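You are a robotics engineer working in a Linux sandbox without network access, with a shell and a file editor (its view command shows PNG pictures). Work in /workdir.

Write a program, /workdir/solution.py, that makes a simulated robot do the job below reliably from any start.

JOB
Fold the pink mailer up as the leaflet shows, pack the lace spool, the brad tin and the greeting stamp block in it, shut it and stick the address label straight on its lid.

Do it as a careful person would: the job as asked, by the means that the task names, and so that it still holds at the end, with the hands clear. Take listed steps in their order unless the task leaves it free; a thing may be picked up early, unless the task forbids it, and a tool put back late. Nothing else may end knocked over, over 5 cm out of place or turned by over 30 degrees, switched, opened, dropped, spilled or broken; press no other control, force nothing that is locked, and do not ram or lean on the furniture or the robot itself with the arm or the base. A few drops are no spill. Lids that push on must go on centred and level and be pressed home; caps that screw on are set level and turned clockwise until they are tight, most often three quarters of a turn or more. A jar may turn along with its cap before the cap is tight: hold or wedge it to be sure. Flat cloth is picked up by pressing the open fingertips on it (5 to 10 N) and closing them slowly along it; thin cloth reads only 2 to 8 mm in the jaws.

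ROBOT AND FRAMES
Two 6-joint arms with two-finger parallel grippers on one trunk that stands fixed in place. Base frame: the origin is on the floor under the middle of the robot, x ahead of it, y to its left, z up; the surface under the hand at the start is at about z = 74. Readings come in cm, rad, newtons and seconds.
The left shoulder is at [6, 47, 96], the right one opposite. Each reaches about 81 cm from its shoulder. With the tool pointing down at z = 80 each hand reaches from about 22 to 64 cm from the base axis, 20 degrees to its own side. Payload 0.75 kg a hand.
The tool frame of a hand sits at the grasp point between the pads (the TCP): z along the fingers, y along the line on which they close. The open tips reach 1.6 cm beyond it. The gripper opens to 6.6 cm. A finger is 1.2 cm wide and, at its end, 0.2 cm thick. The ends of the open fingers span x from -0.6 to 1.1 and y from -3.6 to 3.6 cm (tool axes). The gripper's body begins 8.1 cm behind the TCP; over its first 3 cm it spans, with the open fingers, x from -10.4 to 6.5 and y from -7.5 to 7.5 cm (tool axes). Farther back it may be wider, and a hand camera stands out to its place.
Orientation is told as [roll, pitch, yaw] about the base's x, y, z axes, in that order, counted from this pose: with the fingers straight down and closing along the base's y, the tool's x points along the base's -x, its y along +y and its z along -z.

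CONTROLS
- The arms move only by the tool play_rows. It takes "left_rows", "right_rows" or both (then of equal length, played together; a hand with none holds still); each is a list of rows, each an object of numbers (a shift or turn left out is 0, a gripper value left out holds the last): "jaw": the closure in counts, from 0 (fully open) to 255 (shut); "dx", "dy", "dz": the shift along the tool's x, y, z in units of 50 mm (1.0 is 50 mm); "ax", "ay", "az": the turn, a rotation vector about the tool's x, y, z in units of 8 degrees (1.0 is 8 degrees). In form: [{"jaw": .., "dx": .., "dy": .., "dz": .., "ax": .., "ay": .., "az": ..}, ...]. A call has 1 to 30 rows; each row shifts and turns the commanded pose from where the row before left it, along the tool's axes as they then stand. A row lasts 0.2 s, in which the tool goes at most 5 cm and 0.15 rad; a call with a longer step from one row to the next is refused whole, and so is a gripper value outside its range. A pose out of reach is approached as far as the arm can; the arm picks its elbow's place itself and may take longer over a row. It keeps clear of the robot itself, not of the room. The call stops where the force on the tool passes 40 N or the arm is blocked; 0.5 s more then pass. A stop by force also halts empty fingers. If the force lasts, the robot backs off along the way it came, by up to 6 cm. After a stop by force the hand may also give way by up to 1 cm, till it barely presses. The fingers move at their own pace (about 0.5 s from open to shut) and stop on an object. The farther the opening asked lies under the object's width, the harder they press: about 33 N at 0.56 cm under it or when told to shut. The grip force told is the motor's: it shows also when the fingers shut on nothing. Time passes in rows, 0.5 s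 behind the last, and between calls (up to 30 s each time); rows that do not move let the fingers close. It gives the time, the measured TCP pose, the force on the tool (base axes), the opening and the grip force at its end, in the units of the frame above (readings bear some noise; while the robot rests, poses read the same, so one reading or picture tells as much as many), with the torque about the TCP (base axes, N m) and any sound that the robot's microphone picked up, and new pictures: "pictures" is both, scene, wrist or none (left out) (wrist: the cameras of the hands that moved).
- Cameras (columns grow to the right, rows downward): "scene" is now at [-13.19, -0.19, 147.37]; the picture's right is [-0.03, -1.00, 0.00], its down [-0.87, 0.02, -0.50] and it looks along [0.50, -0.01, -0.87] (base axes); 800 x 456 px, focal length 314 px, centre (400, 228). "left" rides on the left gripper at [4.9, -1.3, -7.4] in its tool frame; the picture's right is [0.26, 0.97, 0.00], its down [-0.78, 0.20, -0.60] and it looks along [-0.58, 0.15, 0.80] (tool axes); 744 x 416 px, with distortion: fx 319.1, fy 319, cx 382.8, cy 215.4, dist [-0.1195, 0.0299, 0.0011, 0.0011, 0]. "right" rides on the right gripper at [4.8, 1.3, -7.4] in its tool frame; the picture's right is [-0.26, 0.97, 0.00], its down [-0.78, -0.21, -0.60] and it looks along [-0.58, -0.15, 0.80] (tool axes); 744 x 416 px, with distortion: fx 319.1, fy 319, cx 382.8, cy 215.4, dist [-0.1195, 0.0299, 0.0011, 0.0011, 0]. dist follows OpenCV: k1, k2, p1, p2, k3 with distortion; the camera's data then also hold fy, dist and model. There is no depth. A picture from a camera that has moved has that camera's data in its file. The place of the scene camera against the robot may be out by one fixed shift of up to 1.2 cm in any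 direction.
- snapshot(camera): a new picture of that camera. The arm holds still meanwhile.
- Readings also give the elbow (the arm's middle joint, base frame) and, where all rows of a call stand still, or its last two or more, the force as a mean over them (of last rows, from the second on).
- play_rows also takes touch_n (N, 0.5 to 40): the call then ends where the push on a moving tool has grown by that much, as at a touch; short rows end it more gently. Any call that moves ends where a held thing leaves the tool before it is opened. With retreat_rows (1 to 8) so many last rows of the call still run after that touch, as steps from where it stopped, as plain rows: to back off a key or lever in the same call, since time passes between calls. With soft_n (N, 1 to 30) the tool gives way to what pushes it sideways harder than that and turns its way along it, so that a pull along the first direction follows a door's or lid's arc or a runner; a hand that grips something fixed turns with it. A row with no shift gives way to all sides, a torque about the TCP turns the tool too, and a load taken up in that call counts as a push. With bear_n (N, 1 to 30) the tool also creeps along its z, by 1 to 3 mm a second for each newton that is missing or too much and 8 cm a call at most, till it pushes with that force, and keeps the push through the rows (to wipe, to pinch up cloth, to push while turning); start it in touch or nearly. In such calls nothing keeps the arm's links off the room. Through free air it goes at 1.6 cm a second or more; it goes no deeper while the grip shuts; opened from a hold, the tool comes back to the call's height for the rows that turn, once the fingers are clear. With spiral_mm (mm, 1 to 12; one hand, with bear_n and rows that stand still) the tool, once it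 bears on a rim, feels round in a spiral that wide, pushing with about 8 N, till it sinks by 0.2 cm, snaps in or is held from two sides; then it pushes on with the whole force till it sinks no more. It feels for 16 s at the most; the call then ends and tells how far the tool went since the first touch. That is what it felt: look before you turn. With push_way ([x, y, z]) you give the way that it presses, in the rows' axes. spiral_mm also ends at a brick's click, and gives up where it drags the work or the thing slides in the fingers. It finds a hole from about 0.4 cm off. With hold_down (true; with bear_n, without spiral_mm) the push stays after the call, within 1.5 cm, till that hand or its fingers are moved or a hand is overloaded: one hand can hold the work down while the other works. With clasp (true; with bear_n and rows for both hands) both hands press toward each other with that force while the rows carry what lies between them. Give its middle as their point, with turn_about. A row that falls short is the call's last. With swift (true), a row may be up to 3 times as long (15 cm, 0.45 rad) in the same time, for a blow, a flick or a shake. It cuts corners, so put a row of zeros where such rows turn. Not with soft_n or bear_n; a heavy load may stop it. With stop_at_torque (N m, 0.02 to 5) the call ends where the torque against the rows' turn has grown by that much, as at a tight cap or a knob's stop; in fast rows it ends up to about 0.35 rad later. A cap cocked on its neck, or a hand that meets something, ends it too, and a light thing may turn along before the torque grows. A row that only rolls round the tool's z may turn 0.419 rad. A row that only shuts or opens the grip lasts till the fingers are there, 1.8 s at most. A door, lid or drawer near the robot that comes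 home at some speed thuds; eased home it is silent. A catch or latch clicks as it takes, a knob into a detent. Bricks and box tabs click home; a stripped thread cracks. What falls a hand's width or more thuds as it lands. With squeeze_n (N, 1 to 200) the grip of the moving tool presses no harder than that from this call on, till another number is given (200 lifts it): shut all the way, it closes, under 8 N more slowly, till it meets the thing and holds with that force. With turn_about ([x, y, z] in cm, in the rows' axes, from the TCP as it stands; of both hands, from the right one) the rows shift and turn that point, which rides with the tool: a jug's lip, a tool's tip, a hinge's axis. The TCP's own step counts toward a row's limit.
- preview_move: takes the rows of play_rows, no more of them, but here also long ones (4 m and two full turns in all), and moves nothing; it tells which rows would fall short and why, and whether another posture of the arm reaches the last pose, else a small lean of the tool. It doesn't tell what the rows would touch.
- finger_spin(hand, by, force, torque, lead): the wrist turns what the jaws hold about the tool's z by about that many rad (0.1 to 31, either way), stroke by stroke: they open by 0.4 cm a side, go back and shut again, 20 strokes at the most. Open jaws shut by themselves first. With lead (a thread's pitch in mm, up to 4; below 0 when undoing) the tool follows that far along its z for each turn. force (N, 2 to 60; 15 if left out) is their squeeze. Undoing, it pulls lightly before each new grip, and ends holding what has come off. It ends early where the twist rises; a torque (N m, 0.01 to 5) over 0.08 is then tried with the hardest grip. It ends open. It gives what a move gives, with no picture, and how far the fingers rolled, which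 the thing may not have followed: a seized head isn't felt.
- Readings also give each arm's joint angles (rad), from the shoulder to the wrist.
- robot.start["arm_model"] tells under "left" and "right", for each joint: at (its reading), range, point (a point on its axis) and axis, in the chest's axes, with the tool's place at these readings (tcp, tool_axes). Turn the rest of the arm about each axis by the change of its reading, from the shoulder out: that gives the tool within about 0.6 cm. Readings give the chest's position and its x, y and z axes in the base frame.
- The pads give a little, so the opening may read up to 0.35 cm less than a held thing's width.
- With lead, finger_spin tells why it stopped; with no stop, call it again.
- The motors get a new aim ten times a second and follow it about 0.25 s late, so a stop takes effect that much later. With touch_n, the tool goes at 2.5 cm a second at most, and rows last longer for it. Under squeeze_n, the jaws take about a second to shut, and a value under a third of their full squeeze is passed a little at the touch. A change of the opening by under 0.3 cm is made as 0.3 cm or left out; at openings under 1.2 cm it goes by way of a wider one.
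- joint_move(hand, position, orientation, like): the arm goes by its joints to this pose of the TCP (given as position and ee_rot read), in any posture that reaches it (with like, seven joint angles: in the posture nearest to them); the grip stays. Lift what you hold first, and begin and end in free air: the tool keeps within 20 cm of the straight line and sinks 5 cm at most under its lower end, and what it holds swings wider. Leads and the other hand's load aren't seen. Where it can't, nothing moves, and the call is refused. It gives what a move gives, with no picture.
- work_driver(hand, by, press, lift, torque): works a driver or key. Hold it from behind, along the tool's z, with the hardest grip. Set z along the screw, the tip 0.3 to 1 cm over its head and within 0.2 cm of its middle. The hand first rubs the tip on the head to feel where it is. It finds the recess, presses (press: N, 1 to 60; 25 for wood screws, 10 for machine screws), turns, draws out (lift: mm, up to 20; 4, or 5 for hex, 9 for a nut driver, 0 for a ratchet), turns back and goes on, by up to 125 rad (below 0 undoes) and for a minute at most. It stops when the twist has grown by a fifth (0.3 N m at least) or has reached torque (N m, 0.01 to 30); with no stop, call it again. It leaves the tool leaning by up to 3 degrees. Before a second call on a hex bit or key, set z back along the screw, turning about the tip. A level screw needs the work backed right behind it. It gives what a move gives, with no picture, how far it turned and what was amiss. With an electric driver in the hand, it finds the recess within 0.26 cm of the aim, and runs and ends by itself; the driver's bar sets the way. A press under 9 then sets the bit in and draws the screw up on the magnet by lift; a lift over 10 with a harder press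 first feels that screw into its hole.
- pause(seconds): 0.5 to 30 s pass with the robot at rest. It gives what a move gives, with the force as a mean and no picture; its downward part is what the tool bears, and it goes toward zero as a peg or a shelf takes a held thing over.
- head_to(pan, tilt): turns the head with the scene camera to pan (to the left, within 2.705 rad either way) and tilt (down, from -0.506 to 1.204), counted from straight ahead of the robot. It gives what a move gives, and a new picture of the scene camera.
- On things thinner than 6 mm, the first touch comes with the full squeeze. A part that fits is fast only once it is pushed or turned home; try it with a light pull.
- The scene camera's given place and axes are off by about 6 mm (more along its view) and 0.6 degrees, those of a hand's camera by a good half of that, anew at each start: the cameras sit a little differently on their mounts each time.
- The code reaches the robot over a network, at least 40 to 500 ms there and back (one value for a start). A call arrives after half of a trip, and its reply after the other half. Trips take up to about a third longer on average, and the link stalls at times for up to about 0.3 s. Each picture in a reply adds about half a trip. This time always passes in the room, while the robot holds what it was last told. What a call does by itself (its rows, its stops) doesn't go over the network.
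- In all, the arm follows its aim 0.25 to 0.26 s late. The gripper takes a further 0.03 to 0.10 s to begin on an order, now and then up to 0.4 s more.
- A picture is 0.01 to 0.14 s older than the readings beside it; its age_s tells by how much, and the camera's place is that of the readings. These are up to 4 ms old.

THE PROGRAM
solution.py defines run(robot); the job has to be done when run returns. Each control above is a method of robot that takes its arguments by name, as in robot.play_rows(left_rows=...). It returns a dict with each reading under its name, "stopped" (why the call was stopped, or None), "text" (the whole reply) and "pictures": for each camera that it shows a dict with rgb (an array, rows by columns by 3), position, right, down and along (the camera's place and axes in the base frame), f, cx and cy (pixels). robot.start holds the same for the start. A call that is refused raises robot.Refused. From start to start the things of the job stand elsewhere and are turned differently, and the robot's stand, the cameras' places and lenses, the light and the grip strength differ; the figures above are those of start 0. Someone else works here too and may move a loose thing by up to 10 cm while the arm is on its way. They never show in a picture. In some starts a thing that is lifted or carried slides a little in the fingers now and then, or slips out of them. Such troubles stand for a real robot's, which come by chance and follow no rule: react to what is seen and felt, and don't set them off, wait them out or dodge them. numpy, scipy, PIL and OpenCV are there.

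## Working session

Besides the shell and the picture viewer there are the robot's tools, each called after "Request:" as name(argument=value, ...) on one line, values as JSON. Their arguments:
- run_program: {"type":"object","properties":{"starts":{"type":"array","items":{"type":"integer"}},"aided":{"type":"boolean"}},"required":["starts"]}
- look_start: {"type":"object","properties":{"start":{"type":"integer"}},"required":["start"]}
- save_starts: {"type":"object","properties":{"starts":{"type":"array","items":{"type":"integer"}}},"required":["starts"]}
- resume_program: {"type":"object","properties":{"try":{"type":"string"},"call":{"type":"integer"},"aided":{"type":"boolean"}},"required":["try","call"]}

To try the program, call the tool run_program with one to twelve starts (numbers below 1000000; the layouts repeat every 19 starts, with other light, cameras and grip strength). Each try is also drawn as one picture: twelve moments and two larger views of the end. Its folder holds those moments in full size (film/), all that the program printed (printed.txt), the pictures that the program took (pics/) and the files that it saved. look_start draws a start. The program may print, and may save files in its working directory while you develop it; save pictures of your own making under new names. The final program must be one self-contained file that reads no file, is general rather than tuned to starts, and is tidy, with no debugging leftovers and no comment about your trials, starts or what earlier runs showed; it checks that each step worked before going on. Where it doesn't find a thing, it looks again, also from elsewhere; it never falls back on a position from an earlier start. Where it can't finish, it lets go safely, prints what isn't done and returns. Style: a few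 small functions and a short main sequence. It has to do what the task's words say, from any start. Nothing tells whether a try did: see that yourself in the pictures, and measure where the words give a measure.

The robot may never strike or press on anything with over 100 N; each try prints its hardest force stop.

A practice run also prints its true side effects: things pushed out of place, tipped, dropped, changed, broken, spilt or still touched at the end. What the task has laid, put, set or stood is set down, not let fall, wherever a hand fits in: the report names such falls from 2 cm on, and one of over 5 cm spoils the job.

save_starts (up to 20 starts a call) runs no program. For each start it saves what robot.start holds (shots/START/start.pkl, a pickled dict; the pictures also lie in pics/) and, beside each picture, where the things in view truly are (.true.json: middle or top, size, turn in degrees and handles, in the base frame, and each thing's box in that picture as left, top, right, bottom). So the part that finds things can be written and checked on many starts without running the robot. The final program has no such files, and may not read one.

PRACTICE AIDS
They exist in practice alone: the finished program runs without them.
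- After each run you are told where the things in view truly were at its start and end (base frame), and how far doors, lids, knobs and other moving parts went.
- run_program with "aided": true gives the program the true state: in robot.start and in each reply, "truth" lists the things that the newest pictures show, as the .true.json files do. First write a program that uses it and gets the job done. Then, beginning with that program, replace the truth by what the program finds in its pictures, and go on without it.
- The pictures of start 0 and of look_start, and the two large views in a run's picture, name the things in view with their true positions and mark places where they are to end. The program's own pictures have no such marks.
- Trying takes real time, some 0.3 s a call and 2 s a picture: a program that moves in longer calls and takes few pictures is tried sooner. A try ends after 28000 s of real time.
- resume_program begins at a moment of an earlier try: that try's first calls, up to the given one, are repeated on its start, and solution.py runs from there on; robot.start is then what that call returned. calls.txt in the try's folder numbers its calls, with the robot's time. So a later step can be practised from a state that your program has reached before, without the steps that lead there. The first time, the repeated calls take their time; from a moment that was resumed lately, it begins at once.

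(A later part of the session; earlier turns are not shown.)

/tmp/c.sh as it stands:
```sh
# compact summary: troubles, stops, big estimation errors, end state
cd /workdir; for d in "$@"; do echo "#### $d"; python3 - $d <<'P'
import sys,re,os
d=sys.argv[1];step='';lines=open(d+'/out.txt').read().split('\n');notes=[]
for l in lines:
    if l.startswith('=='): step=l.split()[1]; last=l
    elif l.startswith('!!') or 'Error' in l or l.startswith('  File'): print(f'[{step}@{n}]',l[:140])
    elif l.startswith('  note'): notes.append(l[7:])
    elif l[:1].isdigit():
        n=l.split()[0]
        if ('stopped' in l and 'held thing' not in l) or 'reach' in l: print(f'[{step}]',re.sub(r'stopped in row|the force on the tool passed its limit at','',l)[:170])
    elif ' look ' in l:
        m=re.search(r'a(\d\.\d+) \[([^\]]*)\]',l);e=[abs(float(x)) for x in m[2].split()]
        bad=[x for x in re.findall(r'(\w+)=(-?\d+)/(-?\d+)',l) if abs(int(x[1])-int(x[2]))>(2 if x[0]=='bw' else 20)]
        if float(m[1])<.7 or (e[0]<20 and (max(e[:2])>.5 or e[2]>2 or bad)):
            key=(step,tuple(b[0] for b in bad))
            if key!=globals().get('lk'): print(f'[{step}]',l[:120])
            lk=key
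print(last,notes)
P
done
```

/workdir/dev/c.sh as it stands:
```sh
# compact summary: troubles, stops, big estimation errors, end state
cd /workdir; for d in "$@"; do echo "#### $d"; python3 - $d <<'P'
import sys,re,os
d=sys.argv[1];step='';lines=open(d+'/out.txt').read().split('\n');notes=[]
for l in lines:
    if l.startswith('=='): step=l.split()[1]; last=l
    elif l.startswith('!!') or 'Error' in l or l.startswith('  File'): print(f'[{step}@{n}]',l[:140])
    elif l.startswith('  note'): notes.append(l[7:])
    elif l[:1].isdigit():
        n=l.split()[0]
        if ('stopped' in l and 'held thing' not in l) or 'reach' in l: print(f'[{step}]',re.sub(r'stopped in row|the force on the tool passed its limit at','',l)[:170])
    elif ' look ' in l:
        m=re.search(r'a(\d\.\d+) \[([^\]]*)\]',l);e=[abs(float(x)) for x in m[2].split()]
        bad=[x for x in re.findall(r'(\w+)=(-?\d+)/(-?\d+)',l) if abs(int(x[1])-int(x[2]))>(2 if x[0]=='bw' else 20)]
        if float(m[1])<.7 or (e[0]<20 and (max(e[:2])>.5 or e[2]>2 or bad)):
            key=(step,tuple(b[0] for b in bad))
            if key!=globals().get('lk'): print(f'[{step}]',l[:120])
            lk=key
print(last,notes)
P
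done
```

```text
truly, at the end (base frame, cm): pink mailer middle [25.0, -5.9, 74.1], turned -91.0 degrees; lace spool middle [35.8, 34.5, 75.3], turned 83.0 degrees; pink mailer inside top [25.4, -5.9, 74.3], turned -91.0 degrees; brad tin middle [34.6, 25.1, 75.3], turned -97.0 degrees; greeting stamp block middle [40.2, 29.2, 75.3], turned -97.0 degrees; address label middle [47.0, 28.3, 82.0], turned -97.0 degrees; pink t-shirt middle [45.8, -40.4, 77.3], its own corners (two of the hem, then the upper outer ends) [[43.4, -43.3, 74.1], [44.4, -37.4, 74.1], [42.8, -31.5, 74.1], [50.4, -45.0, 74.1]], the middle of its top edge [47.2, -37.7, 80.0], 19% lying open; pink mailer left back ear middle [33.8, 5.5, 74.1], turned to 0.0 degrees (shut 90.0, open 0.0); pink mailer right back ear middle [33.5, -17.5, 74.1], turned to 0.0 degrees (shut 90.0, open 0.0); pink mailer left inner wall middle [25.3, 13.5, 74.1], turned to 0.0 degrees (shut 90.0, open 0.0); pink mailer right lid wing middle [42.3, -16.7, 74.1], turned to 0.0 degrees (shut 90.0, open 0.0); pink mailer right inner wall middle [24.7, -25.3, 74.1], turned to 0.0 degrees (shut 90.0, open 0.0); pink mailer left lid wing middle [42.6, 4.4, 74.1], turned to 0.0 degrees (shut 90.0, open 0.0); pink mailer left wall top middle [25.2, 10.1, 74.1], turned to 0.0 degrees (shut 90.0, open 0.0); label feeder middle [51.0, 27.8, 78.2], turned -97.0 degrees; pink mailer right wall top middle [24.7, -21.9, 74.1], turned to 0.0 degrees (shut 90.0, open 0.0)
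truly, parts that move: pink mailer left back ear turns from 90 (shut) to 0 (open) degrees: 0 at the start, 0 to 0 on the way, 0 at the end; pink mailer back wall turns from 90 (shut) to 0 (open) degrees: -0 at the start, -0 to -0 on the way, -0 at the end; pink mailer left lid wing turns from 90 (shut) to 0 (open) degrees: 0 at the start, 0 to 0 on the way, 0 at the end; pink mailer lid turns from 90 (shut) to 0 (open) degrees: -0 at the start, -0 to -0 on the way, -0 at the end; pink mailer left outer wall turns from 90 (shut) to 0 (open) degrees: -0 at the start, -0 to -0 on the way, -0 at the end; pink mailer left wall top turns from 90 (shut) to 0 (open) degrees: 0 at the start, 0 to 0 on the way, 0 at the end; pink mailer left inner wall turns from 90 (shut) to 0 (open) degrees: 0 at the start, 0 to 0 on the way, 0 at the end; pink mailer tuck flap turns from 90 (shut) to 0 (open) degrees: -0 at the start, -0 to -0 on the way, -0 at the end
finding the blank: the views of the blank do not agree
finding the blank: the views of the blank do not agree
finding the blank: the views of the blank do not agree
finding the blank: the views of the blank do not agree
NOT DONE finding the blank

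start 32: the program ran to its end; ended at 1055 s after 459 calls; force stops 0; side effects: none; picture: runs/084_start32/film.png
truly, at the start (base frame, cm): pink mailer middle [22.6, 3.3, 74.1], turned -79.0 degrees; lace spool middle [37.0, 33.9, 75.3], turned 91.0 degrees; pink mailer inside top [23.0, 3.4, 74.3], turned -79.0 degrees; brad tin middle [37.1, 24.5, 75.3], turned -89.0 degrees; greeting stamp block middle [42.1, 29.3, 75.3], turned -89.0 degrees; address label middle [48.9, 29.4, 82.0], turned -89.0 degrees; pink mailer back wall middle [31.2, 5.0, 74.1], turned to -0.0 degrees (shut 90.0, open 0.0); pink mailer lid middle [39.7, 6.6, 74.1], turned to -0.0 degrees (shut 90.0, open 0.0); pink mailer left back ear middle [28.9, 16.2, 74.1], turned to 0.0 degrees (shut 90.0, open 0.0); pink mailer right back ear middle [33.3, -6.3, 74.1], turned to 0.0 degrees (shut 90.0, open 0.0); pink mailer left outer wall middle [20.2, 15.6, 74.1], turned to -0.0 degrees (shut 90.0, open 0.0); pink mailer right outer wall middle [25.0, -9.0, 74.1], turned to -0.0 degrees (shut 90.0, open 0.0); pink mailer front wall middle [14.0, 1.6, 74.1], turned to 0.0 degrees (shut 90.0, open 0.0); pink mailer left lid wing middle [37.7, 17.0, 74.1], turned to 0.0 degrees (shut 90.0, open 0.0); pink mailer right lid wing middle [41.7, -3.7, 74.1], turned to 0.0 degrees (shut 90.0, open 0.0); pink mailer right wall top middle [25.6, -12.4, 74.1], turned to 0.0 degrees (shut 90.0, open 0.0)
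truly, at the end (base frame, cm): pink mailer middle [37.4, 0.9, 74.1], turned -90.0 degrees; address label middle [37.5, -1.0, 80.4], turned -89.0 degrees; pink mailer left wall top middle [37.4, 10.0, 80.5], turned to 86.8 degrees (shut 90.0, open 0.0); pink mailer right wall top middle [37.4, -8.1, 80.5], turned to 83.0 degrees (shut 90.0, open 0.0); pink mailer left outer wall middle [37.4, 10.3, 77.3], turned to 89.6 degrees (shut 90.0, open 0.0); pink mailer left inner wall middle [37.4, 9.6, 77.4], turned to 92.5 degrees (shut 90.0, open 0.0); pink mailer left lid wing middle [37.5, 8.6, 78.0], turned to 102.8 degrees (shut 90.0, open 0.0); pink mailer right outer wall middle [37.4, -8.4, 77.3], turned to 89.6 degrees (shut 90.0, open 0.0); pink mailer right inner wall middle [37.4, -7.7, 77.4], turned to 96.3 degrees (shut 90.0, open 0.0); pink mailer right lid wing middle [37.5, -6.8, 77.9], turned to 102.8 degrees (shut 90.0, open 0.0); brown project board middle [47.0, 29.4, 74.2], turned -89.0 degrees; label feeder middle [53.1, 29.5, 78.2], turned -89.0 degrees; pink t-shirt middle [40.8, -40.4, 77.3], its own corners (two of the hem, then the upper outer ends) [[38.4, -43.3, 74.1], [39.4, -37.4, 74.1], [37.8, -31.5, 74.1], [45.4, -45.0, 74.1]], the middle of its top edge [42.2, -37.7, 80.0], 19% lying open; pink mailer lid middle [37.4, 0.9, 80.2], turned to 91.5 degrees (shut 90.0, open 0.0); brick chimney middle [40.5, 41.5, 75.7], turned -82.0 degrees; little street lamp middle [47.0, 43.0, 77.8], turned 90.0 degrees
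truly, parts that move: pink mailer back wall turns from 90 (shut) to 0 (open) degrees: -0 at the start, -0 to 91.2 on the way, 90.9 at the end; pink mailer lid turns from 90 (shut) to 0 (open) degrees: -0 at the start, -0.5 to 91.5 on the way, 91.5 at the end; pink mailer left back ear turns from 90 (shut) to 0 (open) degrees: 0 at the start, 0 to 155.5 on the way, 89.5 at the end; pink mailer right back ear turns from 90 (shut) to 0 (open) degrees: 0 at the start, -0.1 to 155.3 on the way, 89.5 at the end; pink mailer left outer wall turns from 90 (shut) to 0 (open) degrees: -0 at the start, -0 to 90.4 on the way, 89.6 at the end; pink mailer right outer wall turns from 90 (shut) to 0 (open) degrees: -0 at the start, -0 to 90.4 on the way, 89.6 at the end; pink mailer front wall turns from 90 (shut) to 0 (open) degrees: 0 at the start, 0 to 155.1 on the way, 89.4 at the end; pink mailer left lid wing turns from 90 (shut) to 0 (open) degrees: 0 at the start, 0 to 172 on the way, 102.8 at the end

start 33: the program ran to its end; ended at 1059 s after 463 calls; force stops 0; side effects: none; picture: runs/084_start33/film.png
truly, at the start (base frame, cm): pink mailer middle [30.9, -3.5, 74.1], turned -83.0 degrees; lace spool middle [32.7, 34.3, 75.3], turned 88.0 degrees; pink mailer inside top [31.3, -3.4, 74.3], turned -83.0 degrees; brad tin middle [32.4, 24.9, 75.3], turned -92.0 degrees; greeting stamp block middle [37.5, 29.4, 75.3], turned -92.0 degrees; address label middle [44.4, 29.2, 82.0], turned -92.0 degrees; pink mailer left outer wall middle [29.3, 8.9, 74.1], turned to -0.0 degrees (shut 90.0, open 0.0); pink mailer left front ear middle [20.8, 6.8, 74.1], turned to -0.0 degrees (shut 90.0, open 0.0); pink mailer left wall top middle [28.8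, 12.4, 74.1], turned to 0.0 degrees (shut 90.0, open 0.0); pink mailer front wall middle [22.2, -4.6, 74.1], turned to 0.0 degrees (shut 90.0, open 0.0); pink mailer left back ear middle [38.0, 9.1, 74.1], turned to 0.0 degrees (shut 90.0, open 0.0); pink mailer back wall middle [39.6, -2.3, 74.1], turned to -0.0 degrees (shut 90.0, open 0.0); pink mailer left inner wall middle [28.4, 15.8, 74.1], turned to 0.0 degrees (shut 90.0, open 0.0); pink mailer left lid wing middle [46.9, 9.2, 74.1], turned to 0.0 degrees (shut 90.0, open 0.0); pink mailer right outer wall middle [32.5, -15.9, 74.1], turned to -0.0 degrees (shut 90.0, open 0.0); pink mailer right front ear middle [23.8, -16.0, 74.1], turned to -0.0 degrees (shut 90.0, open 0.0)
truly, at the end (base frame, cm): address label middle [36.7, -1.6, 80.4], turned -90.0 degrees; pink mailer left wall top middle [36.7, 9.5, 80.5], turned to 90.1 degrees (shut 90.0, open 0.0); pink mailer right wall top middle [36.4, -8.5, 80.5], turned to 84.4 degrees (shut 90.0, open 0.0); label feeder middle [48.6, 29.0, 78.2], turned -92.0 degrees; pink mailer left outer wall middle [36.7, 9.9, 77.3], turned to 89.6 degrees (shut 90.0, open 0.0); pink mailer right outer wall middle [36.4, -8.8, 77.3], turned to 89.6 degrees (shut 90.0, open 0.0); pink mailer left inner wall middle [36.6, 9.2, 77.4], turned to 89.2 degrees (shut 90.0, open 0.0); pink mailer left lid wing middle [36.8, 8.2, 78.0], turned to 102.9 degrees (shut 90.0, open 0.0); brown project board middle [42.5, 29.2, 74.2], turned -92.0 degrees; pink mailer right inner wall middle [36.4, -8.1, 77.4], turned to 95.0 degrees (shut 90.0, open 0.0); pink mailer right lid wing middle [36.5, -7.2, 77.9], turned to 102.9 degrees (shut 90.0, open 0.0); pink mailer lid middle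 [36.6, 0.5, 80.2], turned to 91.5 degrees (shut 90.0, open 0.0); pink t-shirt middle [45.8, -40.4, 77.3], its own corners (two of the hem, then the upper outer ends) [[43.4, -43.3, 74.1], [44.4, -37.4, 74.1], [42.8, -31.5, 74.1], [50.4, -45.0, 74.1]], the middle of its top edge [47.2, -37.7, 80.0], 19% lying open; brick chimney middle [45.5, 41.5, 75.7], turned -82.0 degrees; pink mailer back wall middle [42.1, 0.4, 77.3], turned to 90.9 degrees (shut 90.0, open 0.0); pink mailer tuck flap middle [31.1, 0.6, 77.2], turned to 88.1 degrees (shut 90.0, open 0.0)
truly, parts that move: pink mailer left outer wall turns from 90 (shut) to 0 (open) degrees: -0 at the start, -0 to 90.4 on the way, 89.6 at the end; pink mailer left front ear turns from 90 (shut) to 0 (open) degrees: -0 at the start, -61.5 to 152.5 on the way, 89.5 at the end; pink mailer left wall top turns from 90 (shut) to 0 (open) degrees: 0 at the start, 0 to 98.5 on the way, 90.1 at the end; pink mailer front wall turns from 90 (shut) to 0 (open) degrees: 0 at the start, 0 to 155.8 on the way, 89.4 at the end; pink mailer left back ear turns from 90 (shut) to 0 (open) degrees: 0 at the start, 0 to 157.6 on the way, 89.5 at the end; pink mailer back wall turns from 90 (shut) to 0 (open) degrees: -0 at the start, -0 to 91.2 on the way, 90.9 at the end; pink mailer left inner wall turns from 90 (shut) to 0 (open) degrees: 0 at the start, 0 to 110.5 on the way, 89.2 at the end; pink mailer left lid wing turns from 90 (shut) to 0 (open) degrees: 0 at the start, 0 to 172 on the way, 102.9 at the end
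packing the brad tin: the fingers missed the brad tin

start 34: the program ran to its end; ended at 1099 s after 490 calls; force stops 2, the hardest at 52 N; side effects: none; picture: runs/084_start34/film.png
truly, at the start (base frame, cm): pink mailer middle [31.2, -8.0, 74.1], turned -115.0 degrees; lace spool middle [33.9, 35.7, 75.3], turned 78.0 degrees; pink mailer inside top [31.6, -8.2, 74.3], turned -115.0 degrees; brad tin middle [32.0, 26.5, 75.3], turned -102.0 degrees; greeting stamp block middle [37.8, 30.1, 75.3], turned -102.0 degrees; address label middle [44.5, 28.7, 82.0], turned -102.0 degrees; label feeder middle [48.5, 27.9, 78.2], turned -102.0 degrees; brown project board middle [42.5, 29.1, 74.2], turned -102.0 degrees; brick chimney middle [45.5, 41.5, 75.7], turned -82.0 degrees; pink mailer left front ear middle [28.1, 6.1, 74.1], turned to -0.0 degrees (shut 90.0, open 0.0); pink mailer left outer wall middle [36.4, 3.4, 74.1], turned to -0.0 degrees (shut 90.0, open 0.0); pink mailer front wall middle [23.2, -4.3, 74.1], turned to 0.0 degrees (shut 90.0, open 0.0); pink mailer left wall top middle [37.9, 6.5, 74.1], turned to 0.0 degrees (shut 90.0, open 0.0); little street lamp middle [52.0, 43.0, 77.8], turned 90.0 degrees; pink mailer left inner wall middle [39.3, 9.7, 74.1], turned to 0.0 degrees (shut 90.0, open 0.0); little shop counter middle [46.0, 49.5, 75.7], turned -85.0 degrees
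truly, at the end (base frame, cm): pink mailer middle [46.2, 1.1, 74.1], turned -83.0 degrees; lace spool middle [46.7, 5.4, 75.1], turned -156.0 degrees; greeting stamp block middle [42.9, 0.4, 75.1], turned -84.0 degrees; address label middle [44.5, 28.7, 82.0], turned -102.0 degrees; pink mailer left wall top middle [45.1, 10.1, 80.5], turned to 81.3 degrees (shut 90.0, open 0.0); pink mailer left lid wing middle [44.9, 8.7, 81.7], turned to 102.8 degrees (shut 90.0, open 0.0); label feeder middle [48.5, 27.9, 78.2], turned -102.0 degrees; pink mailer left outer wall middle [45.1, 10.4, 77.3], turned to 89.6 degrees (shut 90.0, open 0.0); pink mailer left inner wall middle [45.2, 9.7, 77.5], turned to 98.0 degrees (shut 90.0, open 0.0); brown project board middle [42.5, 29.1, 74.2], turned -102.0 degrees; pink mailer right wall top middle [47.2, -7.9, 80.5], turned to 81.8 degrees (shut 90.0, open 0.0); pink mailer right lid wing middle [46.7, -6.6, 81.7], turned to 101.8 degrees (shut 90.0, open 0.0); pink mailer tuck flap middle [39.9, 0.4, 86.2], turned to 43.5 degrees (shut 90.0, open 0.0); pink mailer right outer wall middle [47.2, -8.2, 77.3], turned to 89.6 degrees (shut 90.0, open 0.0); pink mailer right inner wall middle [47.2, -7.5, 77.4], turned to 97.4 degrees (shut 90.0, open 0.0); pink mailer lid middle [47.1, 1.2, 83.5], turned to 54.6 degrees (shut 90.0, open 0.0)
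truly, parts that move: pink mailer left front ear turns from 90 (shut) to 0 (open) degrees: -0 at the start, -66.3 to 152.2 on the way, 89.5 at the end; pink mailer left outer wall turns from 90 (shut) to 0 (open) degrees: -0 at the start, -0 to 90.4 on the way, 89.6 at the end; pink mailer front wall turns from 90 (shut) to 0 (open) degrees: 0 at the start, 0 to 157.3 on the way, 90.8 at the end; pink mailer left wall top turns from 90 (shut) to 0 (open) degrees: 0 at the start, -0.1 to 98 on the way, 81.3 at the end; pink mailer left inner wall turns from 90 (shut) to 0 (open) degrees: 0 at the start, -0.1 to 109.1 on the way, 98 at the end; pink mailer left back ear turns from 90 (shut) to 0 (open) degrees: 0 at the start, 0 to 153.5 on the way, 89.5 at the end; pink mailer left lid wing turns from 90 (shut) to 0 (open) degrees: 0 at the start, 0 to 172 on the way, 102.8 at the end; pink mailer right back ear turns from 90 (shut) to 0 (open) degrees: 0 at the start, -0.1 to 160.7 on the way, 89.5 at the end
shutting the lid: the lid springs back too far
shutting the lid: the lid springs back too far
shutting the lid: the lid springs back too far
shutting the lid: the lid springs back too far
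NOT DONE shutting the lid

start 35: the program ran to its end; ended at 1056 s after 456 calls; force stops 1, the hardest at 46 N; side effects: none; picture: runs/084_start35/film.png
truly, at the start (base frame, cm): pink mailer middle [30.7, -4.6, 74.1], turned -79.0 degrees; lace spool middle [33.7, 34.8, 75.3], turned 92.0 degrees; pink mailer inside top [31.1, -4.5, 74.3], turned -79.0 degrees; brad tin middle [33.9, 25.4, 75.3], turned -88.0 degrees; greeting stamp block middle [38.8, 30.2, 75.3], turned -88.0 degrees; address label middle [45.7, 30.4, 82.0], turned -88.0 degrees; pink mailer back wall middle [39.4, -2.9, 74.1], turned to -0.0 degrees (shut 90.0, open 0.0); pink mailer left back ear middle [37.0, 8.3, 74.1], turned to 0.0 degrees (shut 90.0, open 0.0); label feeder middle [49.7, 30.5, 78.2], turned -88.0 degrees; brick chimney middle [45.5, 41.5, 75.7], turned -82.0 degrees; pink mailer left outer wall middle [28.3, 7.6, 74.1], turned to -0.0 degrees (shut 90.0, open 0.0); little street lamp middle [52.0, 43.0, 77.8], turned 90.0 degrees; pink mailer left wall top middle [27.6, 11.1, 74.1], turned to 0.0 degrees (shut 90.0, open 0.0); brown project board middle [43.6, 30.3, 74.2], turned -88.0 degrees; pink mailer left lid wing middle [45.8, 9.1, 74.1], turned to 0.0 degrees (shut 90.0, open 0.0); pink mailer lid middle [47.8, -1.2, 74.1], turned to -0.0 degrees (shut 90.0, open 0.0)
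truly, at the end (base frame, cm): pink mailer middle [36.8, 0.2, 74.1], turned -93.0 degrees; address label middle [36.8, -1.4, 80.4], turned -92.0 degrees; pink mailer left wall top middle [37.3, 9.2, 80.5], turned to 81.2 degrees (shut 90.0, open 0.0); pink mailer right wall top middle [36.4, -8.9, 80.5], turned to 89.6 degrees (shut 90.0, open 0.0); pink mailer left outer wall middle [37.3, 9.5, 77.3], turned to 89.6 degrees (shut 90.0, open 0.0); pink mailer left inner wall middle [37.3, 8.8, 77.5], turned to 98.0 degrees (shut 90.0, open 0.0); label feeder middle [49.7, 30.5, 78.2], turned -88.0 degrees; pink mailer right outer wall middle [36.3, -9.2, 77.3], turned to 89.6 degrees (shut 90.0, open 0.0); pink mailer left lid wing middle [37.4, 7.8, 78.0], turned to 103.0 degrees (shut 90.0, open 0.0); pink mailer right inner wall middle [36.4, -8.5, 77.4], turned to 89.8 degrees (shut 90.0, open 0.0); pink mailer right lid wing middle [36.5, -7.5, 77.9], turned to 102.9 degrees (shut 90.0, open 0.0); brown project board middle [43.6, 30.3, 74.2], turned -88.0 degrees; pink t-shirt middle [45.8, -40.4, 77.3], its own corners (two of the hem, then the upper outer ends) [[43.4, -43.3, 74.1], [44.4, -37.4, 74.1], [42.8, -31.5, 74.1], [50.4, -45.0, 74.1]], the middle of its top edge [47.2, -37.7, 80.0], 19% lying open; pink mailer lid middle [36.9, 0.1, 80.2], turned to 91.5 degrees (shut 90.0, open 0.0); brick chimney middle [45.5, 41.5, 75.7], turned -82.0 degrees; pink mailer back wall middle [42.4, -0.1, 77.3], turned to 90.9 degrees (shut 90.0, open 0.0)
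truly, parts that move: pink mailer back wall turns from 90 (shut) to 0 (open) degrees: -0 at the start, -0 to 91.2 on the way, 90.9 at the end; pink mailer left back ear turns from 90 (shut) to 0 (open) degrees: 0 at the start, 0 to 154.6 on the way, 89.5 at the end; pink mailer left outer wall turns from 90 (shut) to 0 (open) degrees: -0 at the start, -0 to 90.4 on the way, 89.6 at the end; pink mailer left wall top turns from 90 (shut) to 0 (open) degrees: 0 at the start, 0 to 98.3 on the way, 81.2 at the end; pink mailer left lid wing turns from 90 (shut) to 0 (open) degrees: 0 at the start, 0 to 172 on the way, 103 at the end; pink mailer lid turns from 90 (shut) to 0 (open) degrees: -0 at the start, -0.8 to 91.5 on the way, 91.5 at the end; pink mailer left inner wall turns from 90 (shut) to 0 (open) degrees: 0 at the start, 0 to 110.9 on the way, 98 at the end; pink mailer front wall turns from 90 (shut) to 0 (open) degrees: 0 at the start, 0 to 157.6 on the way, 89.4 at the end

start 36: the program ran to its end; ended at 1028 s after 463 calls; force stops 1, the hardest at 56 N; side effects: none; picture: runs/084_start36/film.png
truly, at the start (base frame, cm): pink mailer middle [32.9, -7.7, 74.1], turned -63.0 degrees; lace spool middle [29.4, 35.8, 75.3], turned 84.0 degrees; pink mailer inside top [33.2, -7.5, 74.3], turned -63.0 degrees; brad tin middle [28.3, 26.5, 75.3], turned -96.0 degrees; greeting stamp block middle [33.8, 30.6, 75.3], turned -96.0 degrees; address label middle [40.6, 29.8, 82.0], turned -96.0 degrees; pink mailer back wall middle [40.7, -3.7, 74.1], turned to -0.0 degrees (shut 90.0, open 0.0); pink mailer left back ear middle [35.4, 6.5, 74.1], turned to 0.0 degrees (shut 90.0, open 0.0); pink mailer left outer wall middle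 [27.2, 3.5, 74.1], turned to -0.0 degrees (shut 90.0, open 0.0); pink mailer left wall top middle [25.7, 6.6, 74.1], turned to 0.0 degrees (shut 90.0, open 0.0); label feeder middle [44.6, 29.4, 78.2], turned -96.0 degrees; brick chimney middle [45.5, 41.5, 75.7], turned -82.0 degrees; pink mailer lid middle [48.4, 0.2, 74.1], turned to -0.0 degrees (shut 90.0, open 0.0); pink mailer left lid wing middle [43.7, 9.6, 74.1], turned to 0.0 degrees (shut 90.0, open 0.0); pink mailer front wall middle [25.1, -11.6, 74.1], turned to 0.0 degrees (shut 90.0, open 0.0); pink mailer left inner wall middle [24.1, 9.6, 74.1], turned to 0.0 degrees (shut 90.0, open 0.0)
truly, at the end (base frame, cm): pink mailer middle [36.7, -1.0, 74.1], turned -87.0 degrees; address label middle [36.9, -2.8, 80.4], turned -86.0 degrees; pink mailer right wall top middle [37.2, -10.0, 80.5], turned to 89.3 degrees (shut 90.0, open 0.0); label feeder middle [44.6, 29.4, 78.2], turned -96.0 degrees; pink mailer left wall top middle [36.2, 8.0, 80.5], turned to 88.0 degrees (shut 90.0, open 0.0); pink mailer right outer wall middle [37.3, -10.3, 77.3], turned to 89.6 degrees (shut 90.0, open 0.0); pink mailer right inner wall middle [37.2, -9.6, 77.4], turned to 90.0 degrees (shut 90.0, open 0.0); pink mailer right lid wing middle [37.3, -8.6, 77.9], turned to 102.9 degrees (shut 90.0, open 0.0); brown project board middle [38.6, 30.0, 74.2], turned -96.0 degrees; pink mailer left outer wall middle [36.2, 8.4, 77.3], turned to 89.6 degrees (shut 90.0, open 0.0); pink mailer left inner wall middle [36.2, 7.7, 77.4], turned to 91.3 degrees (shut 90.0, open 0.0); pink mailer left lid wing middle [36.4, 6.7, 78.0], turned to 102.9 degrees (shut 90.0, open 0.0); pink mailer lid middle [36.8, -1.0, 80.2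], turned to 91.5 degrees (shut 90.0, open 0.0); pink t-shirt middle [45.8, -40.4, 77.3], its own corners (two of the hem, then the upper outer ends) [[43.4, -43.3, 74.1], [44.5, -37.4, 74.1], [42.9, -31.5, 74.1], [50.4, -45.0, 74.1]], the middle of its top edge [47.2, -37.7, 80.0], 19% lying open; brick chimney middle [45.5, 41.5, 75.7], turned -82.0 degrees; pink mailer back wall middle [42.3, -0.6, 77.3], turned to 90.9 degrees (shut 90.0, open 0.0)
truly, parts that move: pink mailer back wall turns from 90 (shut) to 0 (open) degrees: -0 at the start, -0 to 90.9 on the way, 90.9 at the end; pink mailer left back ear turns from 90 (shut) to 0 (open) degrees: 0 at the start, 0 to 156.9 on the way, 89.5 at the end; pink mailer left outer wall turns from 90 (shut) to 0 (open) degrees: -0 at the start, -0 to 90.4 on the way, 89.6 at the end; pink mailer left wall top turns from 90 (shut) to 0 (open) degrees: 0 at the start, 0 to 98.1 on the way, 88 at the end; pink mailer lid turns from 90 (shut) to 0 (open) degrees: -0 at the start, -0.6 to 91.5 on the way, 91.5 at the end; pink mailer left lid wing turns from 90 (shut) to 0 (open) degrees: 0 at the start, 0 to 172 on the way, 102.9 at the end; pink mailer front wall turns from 90 (shut) to 0 (open) degrees: 0 at the start, 0 to 156.6 on the way, 89.4 at the end; pink mailer left inner wall turns from 90 (shut) to 0 (open) degrees: 0 at the start, 0 to 110 on the way, 91.3 at the end

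start 47: the program ran to its end; ended at 1136 s after 441 calls; force stops 1, the hardest at 40 N; side effects: none; picture: runs/084_start47/film.png
truly, at the start (base frame, cm): pink mailer middle [30.3, -11.5, 74.1], turned -107.0 degrees; lace spool middle [37.8, 30.5, 75.3], turned 90.0 degrees; pink mailer inside top [30.7, -11.6, 74.3], turned -107.0 degrees; brad tin middle [37.8, 21.1, 75.3], turned -90.0 degrees; greeting stamp block middle [42.8, 25.8, 75.3], turned -90.0 degrees; address label middle [49.6, 25.8, 82.0], turned -90.0 degrees; label feeder middle [53.7, 25.8, 78.2], turned -90.0 degrees; pink mailer front wall middle [21.9, -8.9, 74.1], turned to -0.0 degrees (shut 90.0, open 0.0); brown project board middle [47.6, 25.8, 74.2], turned -90.0 degrees; pink mailer left front ear middle [25.4, 2.1, 74.1], turned to -0.0 degrees (shut 90.0, open 0.0); pink mailer left outer wall middle [34.0, 0.5, 74.1], turned to -0.0 degrees (shut 90.0, open 0.0); pink mailer left inner wall middle [36.0, 7.1, 74.1], turned to 0.0 degrees (shut 90.0, open 0.0); pink mailer left wall top middle [35.0, 3.8, 74.1], turned to 0.0 degrees (shut 90.0, open 0.0); pink mailer back wall middle [38.7, -14.1, 74.1], turned to -0.0 degrees (shut 90.0, open 0.0); pink mailer left back ear middle [42.0, -3.0, 74.1], turned to 0.0 degrees (shut 90.0, open 0.0); brick chimney middle [50.5, 36.5, 75.7], turned -82.0 degrees
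truly, at the end (base frame, cm): address label middle [37.7, -1.1, 80.4], turned -88.0 degrees; pink mailer left wall top middle [37.3, 9.5, 80.5], turned to 86.6 degrees (shut 90.0, open 0.0); pink mailer right wall top middle [37.5, -8.5, 80.5], turned to 86.0 degrees (shut 90.0, open 0.0); pink mailer left outer wall middle [37.3, 9.8, 77.3], turned to 89.6 degrees (shut 90.0, open 0.0); pink mailer right outer wall middle [37.5, -8.9, 77.3], turned to 89.6 degrees (shut 90.0, open 0.0); pink mailer left inner wall middle [37.3, 9.1, 77.4], turned to 92.7 degrees (shut 90.0, open 0.0); pink mailer left lid wing middle [37.4, 8.2, 78.0], turned to 102.9 degrees (shut 90.0, open 0.0); pink mailer right inner wall middle [37.5, -8.1, 77.4], turned to 93.3 degrees (shut 90.0, open 0.0); pink mailer right lid wing middle [37.6, -7.2, 78.0], turned to 103.0 degrees (shut 90.0, open 0.0); brown project board middle [47.6, 25.8, 74.2], turned -90.0 degrees; label feeder middle [53.7, 25.8, 78.2], turned -90.0 degrees; pink mailer lid middle [37.4, 0.5, 80.2], turned to 91.5 degrees (shut 90.0, open 0.0); brick chimney middle [50.5, 36.5, 75.7], turned -82.0 degrees; pink mailer back wall middle [43.0, 0.6, 77.3], turned to 90.9 degrees (shut 90.0, open 0.0); pink mailer front wall middle [31.7, 0.4, 77.3], turned to 89.4 degrees (shut 90.0, open 0.0); little street lamp middle [57.0, 38.0, 77.8], turned 90.0 degrees
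truly, parts that move: pink mailer front wall turns from 90 (shut) to 0 (open) degrees: -0 at the start, -0 to 156.6 on the way, 89.4 at the end; pink mailer left front ear turns from 90 (shut) to 0 (open) degrees: -0 at the start, -64.3 to 150 on the way, 89.5 at the end; pink mailer left outer wall turns from 90 (shut) to 0 (open) degrees: -0 at the start, -0 to 90.3 on the way, 89.6 at the end; pink mailer left inner wall turns from 90 (shut) to 0 (open) degrees: 0 at the start, 0 to 111 on the way, 92.7 at the end; pink mailer left wall top turns from 90 (shut) to 0 (open) degrees: 0 at the start, 0 to 98.6 on the way, 86.6 at the end; pink mailer back wall turns from 90 (shut) to 0 (open) degrees: -0 at the start, -0 to 91.2 on the way, 90.9 at the end; pink mailer left back ear turns from 90 (shut) to 0 (open) degrees: 0 at the start, 0 to 152.7 on the way, 89.5 at the end; pink mailer right back ear turns from 90 (shut) to 0 (open) degrees: 0 at the start, -0.1 to 156.2 on the way, 89.5 at the end
```

```bash
cd /workdir; sh /tmp/c.sh runs/084_start* | grep -v "low=4[0-9]/\(89\|9[01]\) *$" | cut -c1-150
```

```text
#### runs/084_start25
[1]   57 look lr a0.99 [0 -0.6 -0.7] 
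[2]   74 look r a0.99 [0 -0.6 -1] 
[3]   113 look r a0.97 [0 -0.6 -1] fw=82/81 rfe=89/85
[4]   115 look r a0.98 [-0.1 -0.6 -1] 
[5]   138 look lr a0.97 [0 -0.6 -0.1] 
[8]   199 look r a0.96 [0.1 -0.7 -1.2] bw=29/28
[9]   213 look l a0.91 [0 -0.7 -1] rbe=100/90
[9]   222 look l a0.91 [0 -0.7 -0.7] lfe=81/90 low=44/90 rbe=101/91
[9]   236 look l a0.83 [0.1 -0.7 -0.4] rbe=104/91
[10]   237 look l a0.87 [0.1 -0.6 -0.4] rbe=105/91
[11]   270 look r a0.95 [0 -0.7 -0.5] 
[12]   298 look r a0.94 [0.1 -0.6 -1.1] 
[13]   313 look r a0.94 [0.2 -0.6 -1.1] 
[14]   333 look r a0.93 [0.1 -0.6 -0.4] 
[15]   349 look r a0.89 [0.1 -0.7 -0.6] 
[16]   365 look lr a0.75 [0.2 -0.6 -0.3] rlw=116/103
[17]   402 look lr a0.92 [0 -0.6 0.1] bw=88/91 l=113/91 tf=56/88 rlw=116/103
[18]   413 look r a0.96 [0 -0.7 -0.3] bw=89/91 llw=90/103 rlw=90/103
[18@418] !! the label: the label is not where it should be
[19]   437 look l a0.93 [-0.1 -0.6 -0.4] bw=88/91 llw=90/103 rlw=90/103
[19]   458 look lr a0.87 [0 -0.7 -0.6] bw=88/91 l=131/92 llw=90/103 rlw=90/103
== end at call 458 ['[-0.24 -0.4   0.5 ]', '[-0.2   0.04  0.  ]']
#### runs/084_start26
[11] 295 pack.pick l [33.5 -4.7 2.3] e[0.1 -0.1 1.4] F[1 -1 2] w6.6 |   6 (left hand): the force on the tool changed by as much as was as
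[11@295] !! packing the stamp block: the fingers do not get round the stamp block
[19]   447 look l a0.91 [-0.2 -0.2 -0.3] bw=88/91 llw=90/103 rlw=90/103
[19]   468 look lr a0.90 [-0.1 -0.3 0.1] bw=88/91 l=134/92 llw=90/103 rlw=90/103
== end at call 468 ['[-0.2  -0.16  0.  ]', '[-0.4   0.48  1.5 ]']
#### runs/084_start27
[1]   56 look lr a0.96 [-0.6 0 -0.4] 
[2]   70 look lr a0.94 [-0.6 0 -0.6] 
[3]   102 look r a0.95 [-0.6 0 -0.9] 
[4]   115 look r a0.98 [-0.7 -0.1 -0.7] 
[5]   138 look lr a0.95 [-0.6 0 0.1] 
[6]   151 look l a0.95 [-0.7 0 0.2] lfe=95/86
[7]   172 look l a0.93 [-0.6 0.1 0] lfe=97/86
[8]   185 look lr a0.96 [-0.6 0 0] lfe=95/86
[9]   213 look l a0.87 [-0.8 0 -0.9] 
[9] 230 roll_side.grip l [9.4 -1 0.3] e[-1.2 0.8 2.1] F[-1 0 5] w2.0 | lwt=75 liw=106  1 (left hand):  48 N (th
[9]   242 look l a0.91 [-0.6 0 0.1] lwt=90/81 liw=90/98
[10]   243 look l a0.91 [-0.6 0 0.1] lwt=90/81 liw=90/98
[10]   263 look r a0.96 [-0.5 -0.1 -1.1] lwt=90/82 liw=90/98 row=44/90
[10] 271 roll_side.grip r [9 -0.5 1.1] e[-1.4 1.2 2.1] F[0 -1 1] w1.9 | riw=100  right hand out of reach, approached as far as the arm can: row 1 (row
[11]   288 look lr a0.93 [-0.6 0 -0.6] rwt=90/76 riw=90/103
[13]   322 look r a0.96 [-0.6 0 -0.6] rwt=90/76 riw=90/103
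[14]   346 look r a0.95 [-0.6 0 -1] rwt=90/76 riw=90/103
[15]   358 look r a0.94 [-0.6 0 -0.3] rwt=90/76 riw=90/103
[17]   411 look lr a0.72 [-0.6 0 -0.5] bw=88/91 l=162/91 tf=78/88 rwt=90/76 riw=90/103
[18]   422 look r a0.96 [-0.6 -0.1 -0.3] bw=89/91 llw=90/103 rwt=90/76 riw=90/103 rlw=90/103
[19]   435 look l a0.93 [-0.6 0.2 -1.2] bw=89/91 llw=90/103 rwt=90/76 riw=90/103 rlw=90/103
[19]   456 look lr a0.90 [-0.6 0 -0.6] bw=89/91 l=129/92 llw=90/103 rwt=90/76 riw=90/103 rlw=90/103
== end at call 456 ['[ 0.08 -0.24  0.  ]', '[-0.04  0.6   2.  ]']
#### runs/084_start29
[1]   43 look lr a0.97 [-0.7 0 0.7] 
[2]   73 look lr a0.99 [-0.7 0 0.1] 
[3]   105 look r a0.97 [-0.7 0 0.4] 
[4]   118 look r a0.96 [-0.8 0 0.5] 
[5]   141 look lr a0.96 [-0.8 0 0.1] 
[6]   154 look l a0.99 [-0.7 0.1 0.1] 
[7]   175 look l a0.99 [-0.7 0.2 -0.2] 
[8]   188 look lr a0.97 [-0.8 0.1 -0.2] 
[9]   216 look l a0.88 [-0.6 0.1 0.8] rbe=98/89
[9] 233 roll_side.grip l [8.8 -0.6 1.1] e[-1.8 1.2 3] F[-3 1 0] w1.9 | liw=103  left hand out of reach, approached as far as the arm can: row 1 (row 1
[9] 236 fold_side.roll_side l [9.2 -1.1 0.3] e[-1.2 0.6 2.1] F[0 0 3] w0.8/33 |   10 (left hand):  42 N (t
[9]   249 look l a0.85 [-0.7 0.1 0.9] lwt=90/81 rbe=99/90
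[10]   250 look l a0.84 [-0.7 0 0.9] lwt=90/81 rbe=99/90
[10] 283 roll_side.grip r [9.5 -0.8 0.4] e[-0.9 1 1.4] F[0 1 2] w2.0 | rwt=81 riw=99  1 (right hand):  40 N (t heard: click, click
[11]   292 look r a0.94 [-0.7 0 0.5] liw=90/98
[12]   322 look r a0.95 [-0.6 0 0.3] 
[13]   337 look r a0.94 [-0.7 0 0.3] 
[14]   354 look lr a0.86 [-0.6 0.1 -0.2] 
[15]   372 look r a0.86 [-0.6 0 -0.7] 
[16]   388 look lr a0.79 [-0.7 0.1 0.5] 
[17]   410 look lr a0.78 [-0.6 0 0] rlw=112/103
[18]   435 look r a0.95 [-0.7 0.1 0.4] bw=89/91 llw=90/103 rlw=90/103
[18@440] !! the label: the label is not where it should be
[19]   459 look l a0.96 [-0.7 0.2 -0.1] bw=90/91 llw=90/103 rlw=90/103
[19]   480 look lr a0.88 [-0.7 0.2 0.5] bw=89/91 l=132/92 llw=90/103 rlw=90/103
== end at call 480 ['[-0.2   0.16  0.5 ]', '[-0.36  0.64  0.5 ]']
#### runs/084_start30
[10]   237 look r a0.94 [0.6 -0.3 -1.2] rbe=99/89
[11]   275 look lr a0.91 [0.6 -0.2 -0.2] 
[12]   294 look r a0.94 [0.6 -0.4 -0.6] 
[13]   309 look r a0.93 [0.6 -0.4 -0.5] 
[14]   327 look lr a0.92 [0.6 -0.3 -0.4] 
[15]   359 look lr a0.83 [0.6 -0.3 -0.4] rlw=103/103
[16]   361 look lr a0.83 [0.6 -0.3 -0.3] 
[17]   383 look lr a0.82 [0.6 -0.3 0.3] 
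[18]   409 look r a0.93 [0.6 -0.3 0] bw=90/91 llw=90/103 rlw=90/103
[19]   443 look lr a0.91 [0.4 -0.2 0.1] bw=88/91 l=131/92 llw=90/103 rlw=90/103
== end at call 443 ['[ 0.4 -0.2  0.5]', '[-0.12  0.56  2.  ]']
#### runs/084_start31
[0@38] !! finding the blank: the views of the blank do not agree
[0@70] !! finding the blank: the views of the blank do not agree
[0@102] !! finding the blank: the views of the blank do not agree
[0@134] !! finding the blank: the views of the blank do not agree
[0@134] !! NOT DONE finding the blank
== 0 finding the blank from call 0 []
#### runs/084_start32
== end at call 459 ['[-0.4  -0.24  0.  ]', '[-0.44  0.4   2.5 ]']
#### runs/084_start33
[12@309] !! packing the brad tin: the fingers missed the brad tin
[19]   463 look lr a0.92 [0.2 -0.2 0.1] bw=88/91 l=130/92 llw=90/103 rlw=90/103
== end at call 463 ['[-0.2  -0.48  0.  ]', '[0.04 0.48 2.5 ]']
#### runs/084_start34
[9] 261 roll_side.grip l [8.8 -0.4 1.2] e[-1.8 1.2 3] F[-3 2 -1] w2.0 | lwt=76 liw=103  left hand out of reach, approached as far as the arm can: row 
[9] 264 fold_side.roll_side l [9.4 -1 0.5] e[-1.1 0.5 2.3] F[1 0 6] w0.9/24 |   9 (left hand):  42 N (th
[10] 306 roll_side.grip r [9.4 -0.9 0.5] e[-0.9 1 1.5] F[1 -2 4] w2.0 | rwt=76 riw=103  1 (right hand):  52 N (t
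[16]   423 look l a0.82 [0.2 0.4 3.8] tf=61/53 lwt=90/81 rwt=90/82
[17@449] !! shutting the lid: the lid springs back too far
[17@462] !! shutting the lid: the lid springs back too far
[17@475] !! shutting the lid: the lid springs back too far
[17]   490 look lr a0.85 [-0.3 0.4 0.8] l=57/65 tf=42/44 lwt=90/81 rwt=90/82 rlw=123/102
[17@488] !! shutting the lid: the lid springs back too far
[17@488] !! NOT DONE shutting the lid
== 17 shutting the lid from call 437 []
#### runs/084_start35
[6]   170 look l a0.99 [0.3 0.6 0.2] lbe=94/89
[9] 231 roll_side.grip l [9.3 -0.8 0.5] e[-1.3 0.9 2.4] F[-1 0 5] w2.0 | lwt=76 liw=103  1 (left hand):  46 N (th
[10]   265 look r a0.97 [0.5 0.6 -0.5] lwt=90/81 liw=90/99 rbe=100/89 row=44/43
[17]   398 look l a0.91 [0.5 0.6 0.9] lwt=90/81 rlw=112/103
[19]   435 look l a0.96 [0.2 0.5 0.1] bw=88/91 lwt=90/81 llw=90/103 rlw=90/103
[19]   456 look lr a0.91 [0.3 0.4 0.4] bw=88/91 l=133/92 lwt=90/81 llw=90/103 rlw=90/103
== end at call 456 ['[ 0.24 -0.56 -0.5 ]', '[-0.56  0.32  2.  ]']
#### runs/084_start36
[10] 267 roll_side.grip r [9.4 -0.9 0.5] e[-0.8 1 1.3] F[2 -2 4] w2.0 | riw=104 rwt=75  1 (right hand):  56 N (t
[17]   420 look lr a0.95 [-0.2 0 0.3] bw=89/91 l=94/92 tf=58/88 rlw=117/103
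[19]   463 look lr a0.90 [-0.2 0.1 0.7] bw=88/91 l=133/92 llw=90/103 rlw=90/103
== end at call 463 ['[ 0.   -0.44  0.  ]', '[-0.56  0.44  2.  ]']
#### runs/084_start47
[2]   80 look r a0.98 [0.6 0.2 0.2] 
[4]   122 look r a0.97 [0.6 0.2 0.3] rfe=94/85 rbe=94/91
[5]   131 look l a0.95 [0.6 0.2 0.1] 
[8]   197 look l a0.92 [0.6 0.1 0.2] bw=87/87
[9]   199 look l a0.94 [0.6 0.1 0.2] 
[9]   208 look l a0.85 [0.5 0.2 0.3] low=47/86 lwt=0/10
[9]   222 look l a0.88 [0.6 0.2 0.5] rbe=98/90
[10]   223 look l a0.87 [0.6 0.2 0.5] rbe=99/90
[10] 249 roll_side.grip r [9.4 -1 0.4] e[-0.9 0.8 1.2] F[-1 0 5] w2.0 | rwt=76 riw=104  1 (right hand):  40 N (t
[11]   263 look r a0.91 [0.6 0.2 0] 
[12]   293 look r a0.94 [0.6 0.2 0.2] 
[13]   308 look r a0.93 [0.6 0.2 0.1] 
[14]   325 look lr a0.89 [0.6 0.2 -0.2] 
[15]   343 look r a0.93 [0.6 0.2 0.1] 
[16]   359 look lr a0.83 [0.6 0.2 0.9] 
[17]   381 look lr a0.84 [0.7 0.2 0] 
[17]   396 look lr a0.75 [0.5 0.1 0.4] bw=88/91 l=165/91 tf=81/88
[19]   441 look lr a0.91 [0.4 0.1 -0.3] bw=88/91 l=130/92 llw=90/103 rlw=90/103
== end at call 441 ['[ 0.24 -0.52 -1.  ]', '[-0.4   0.48  1.5 ]']
```

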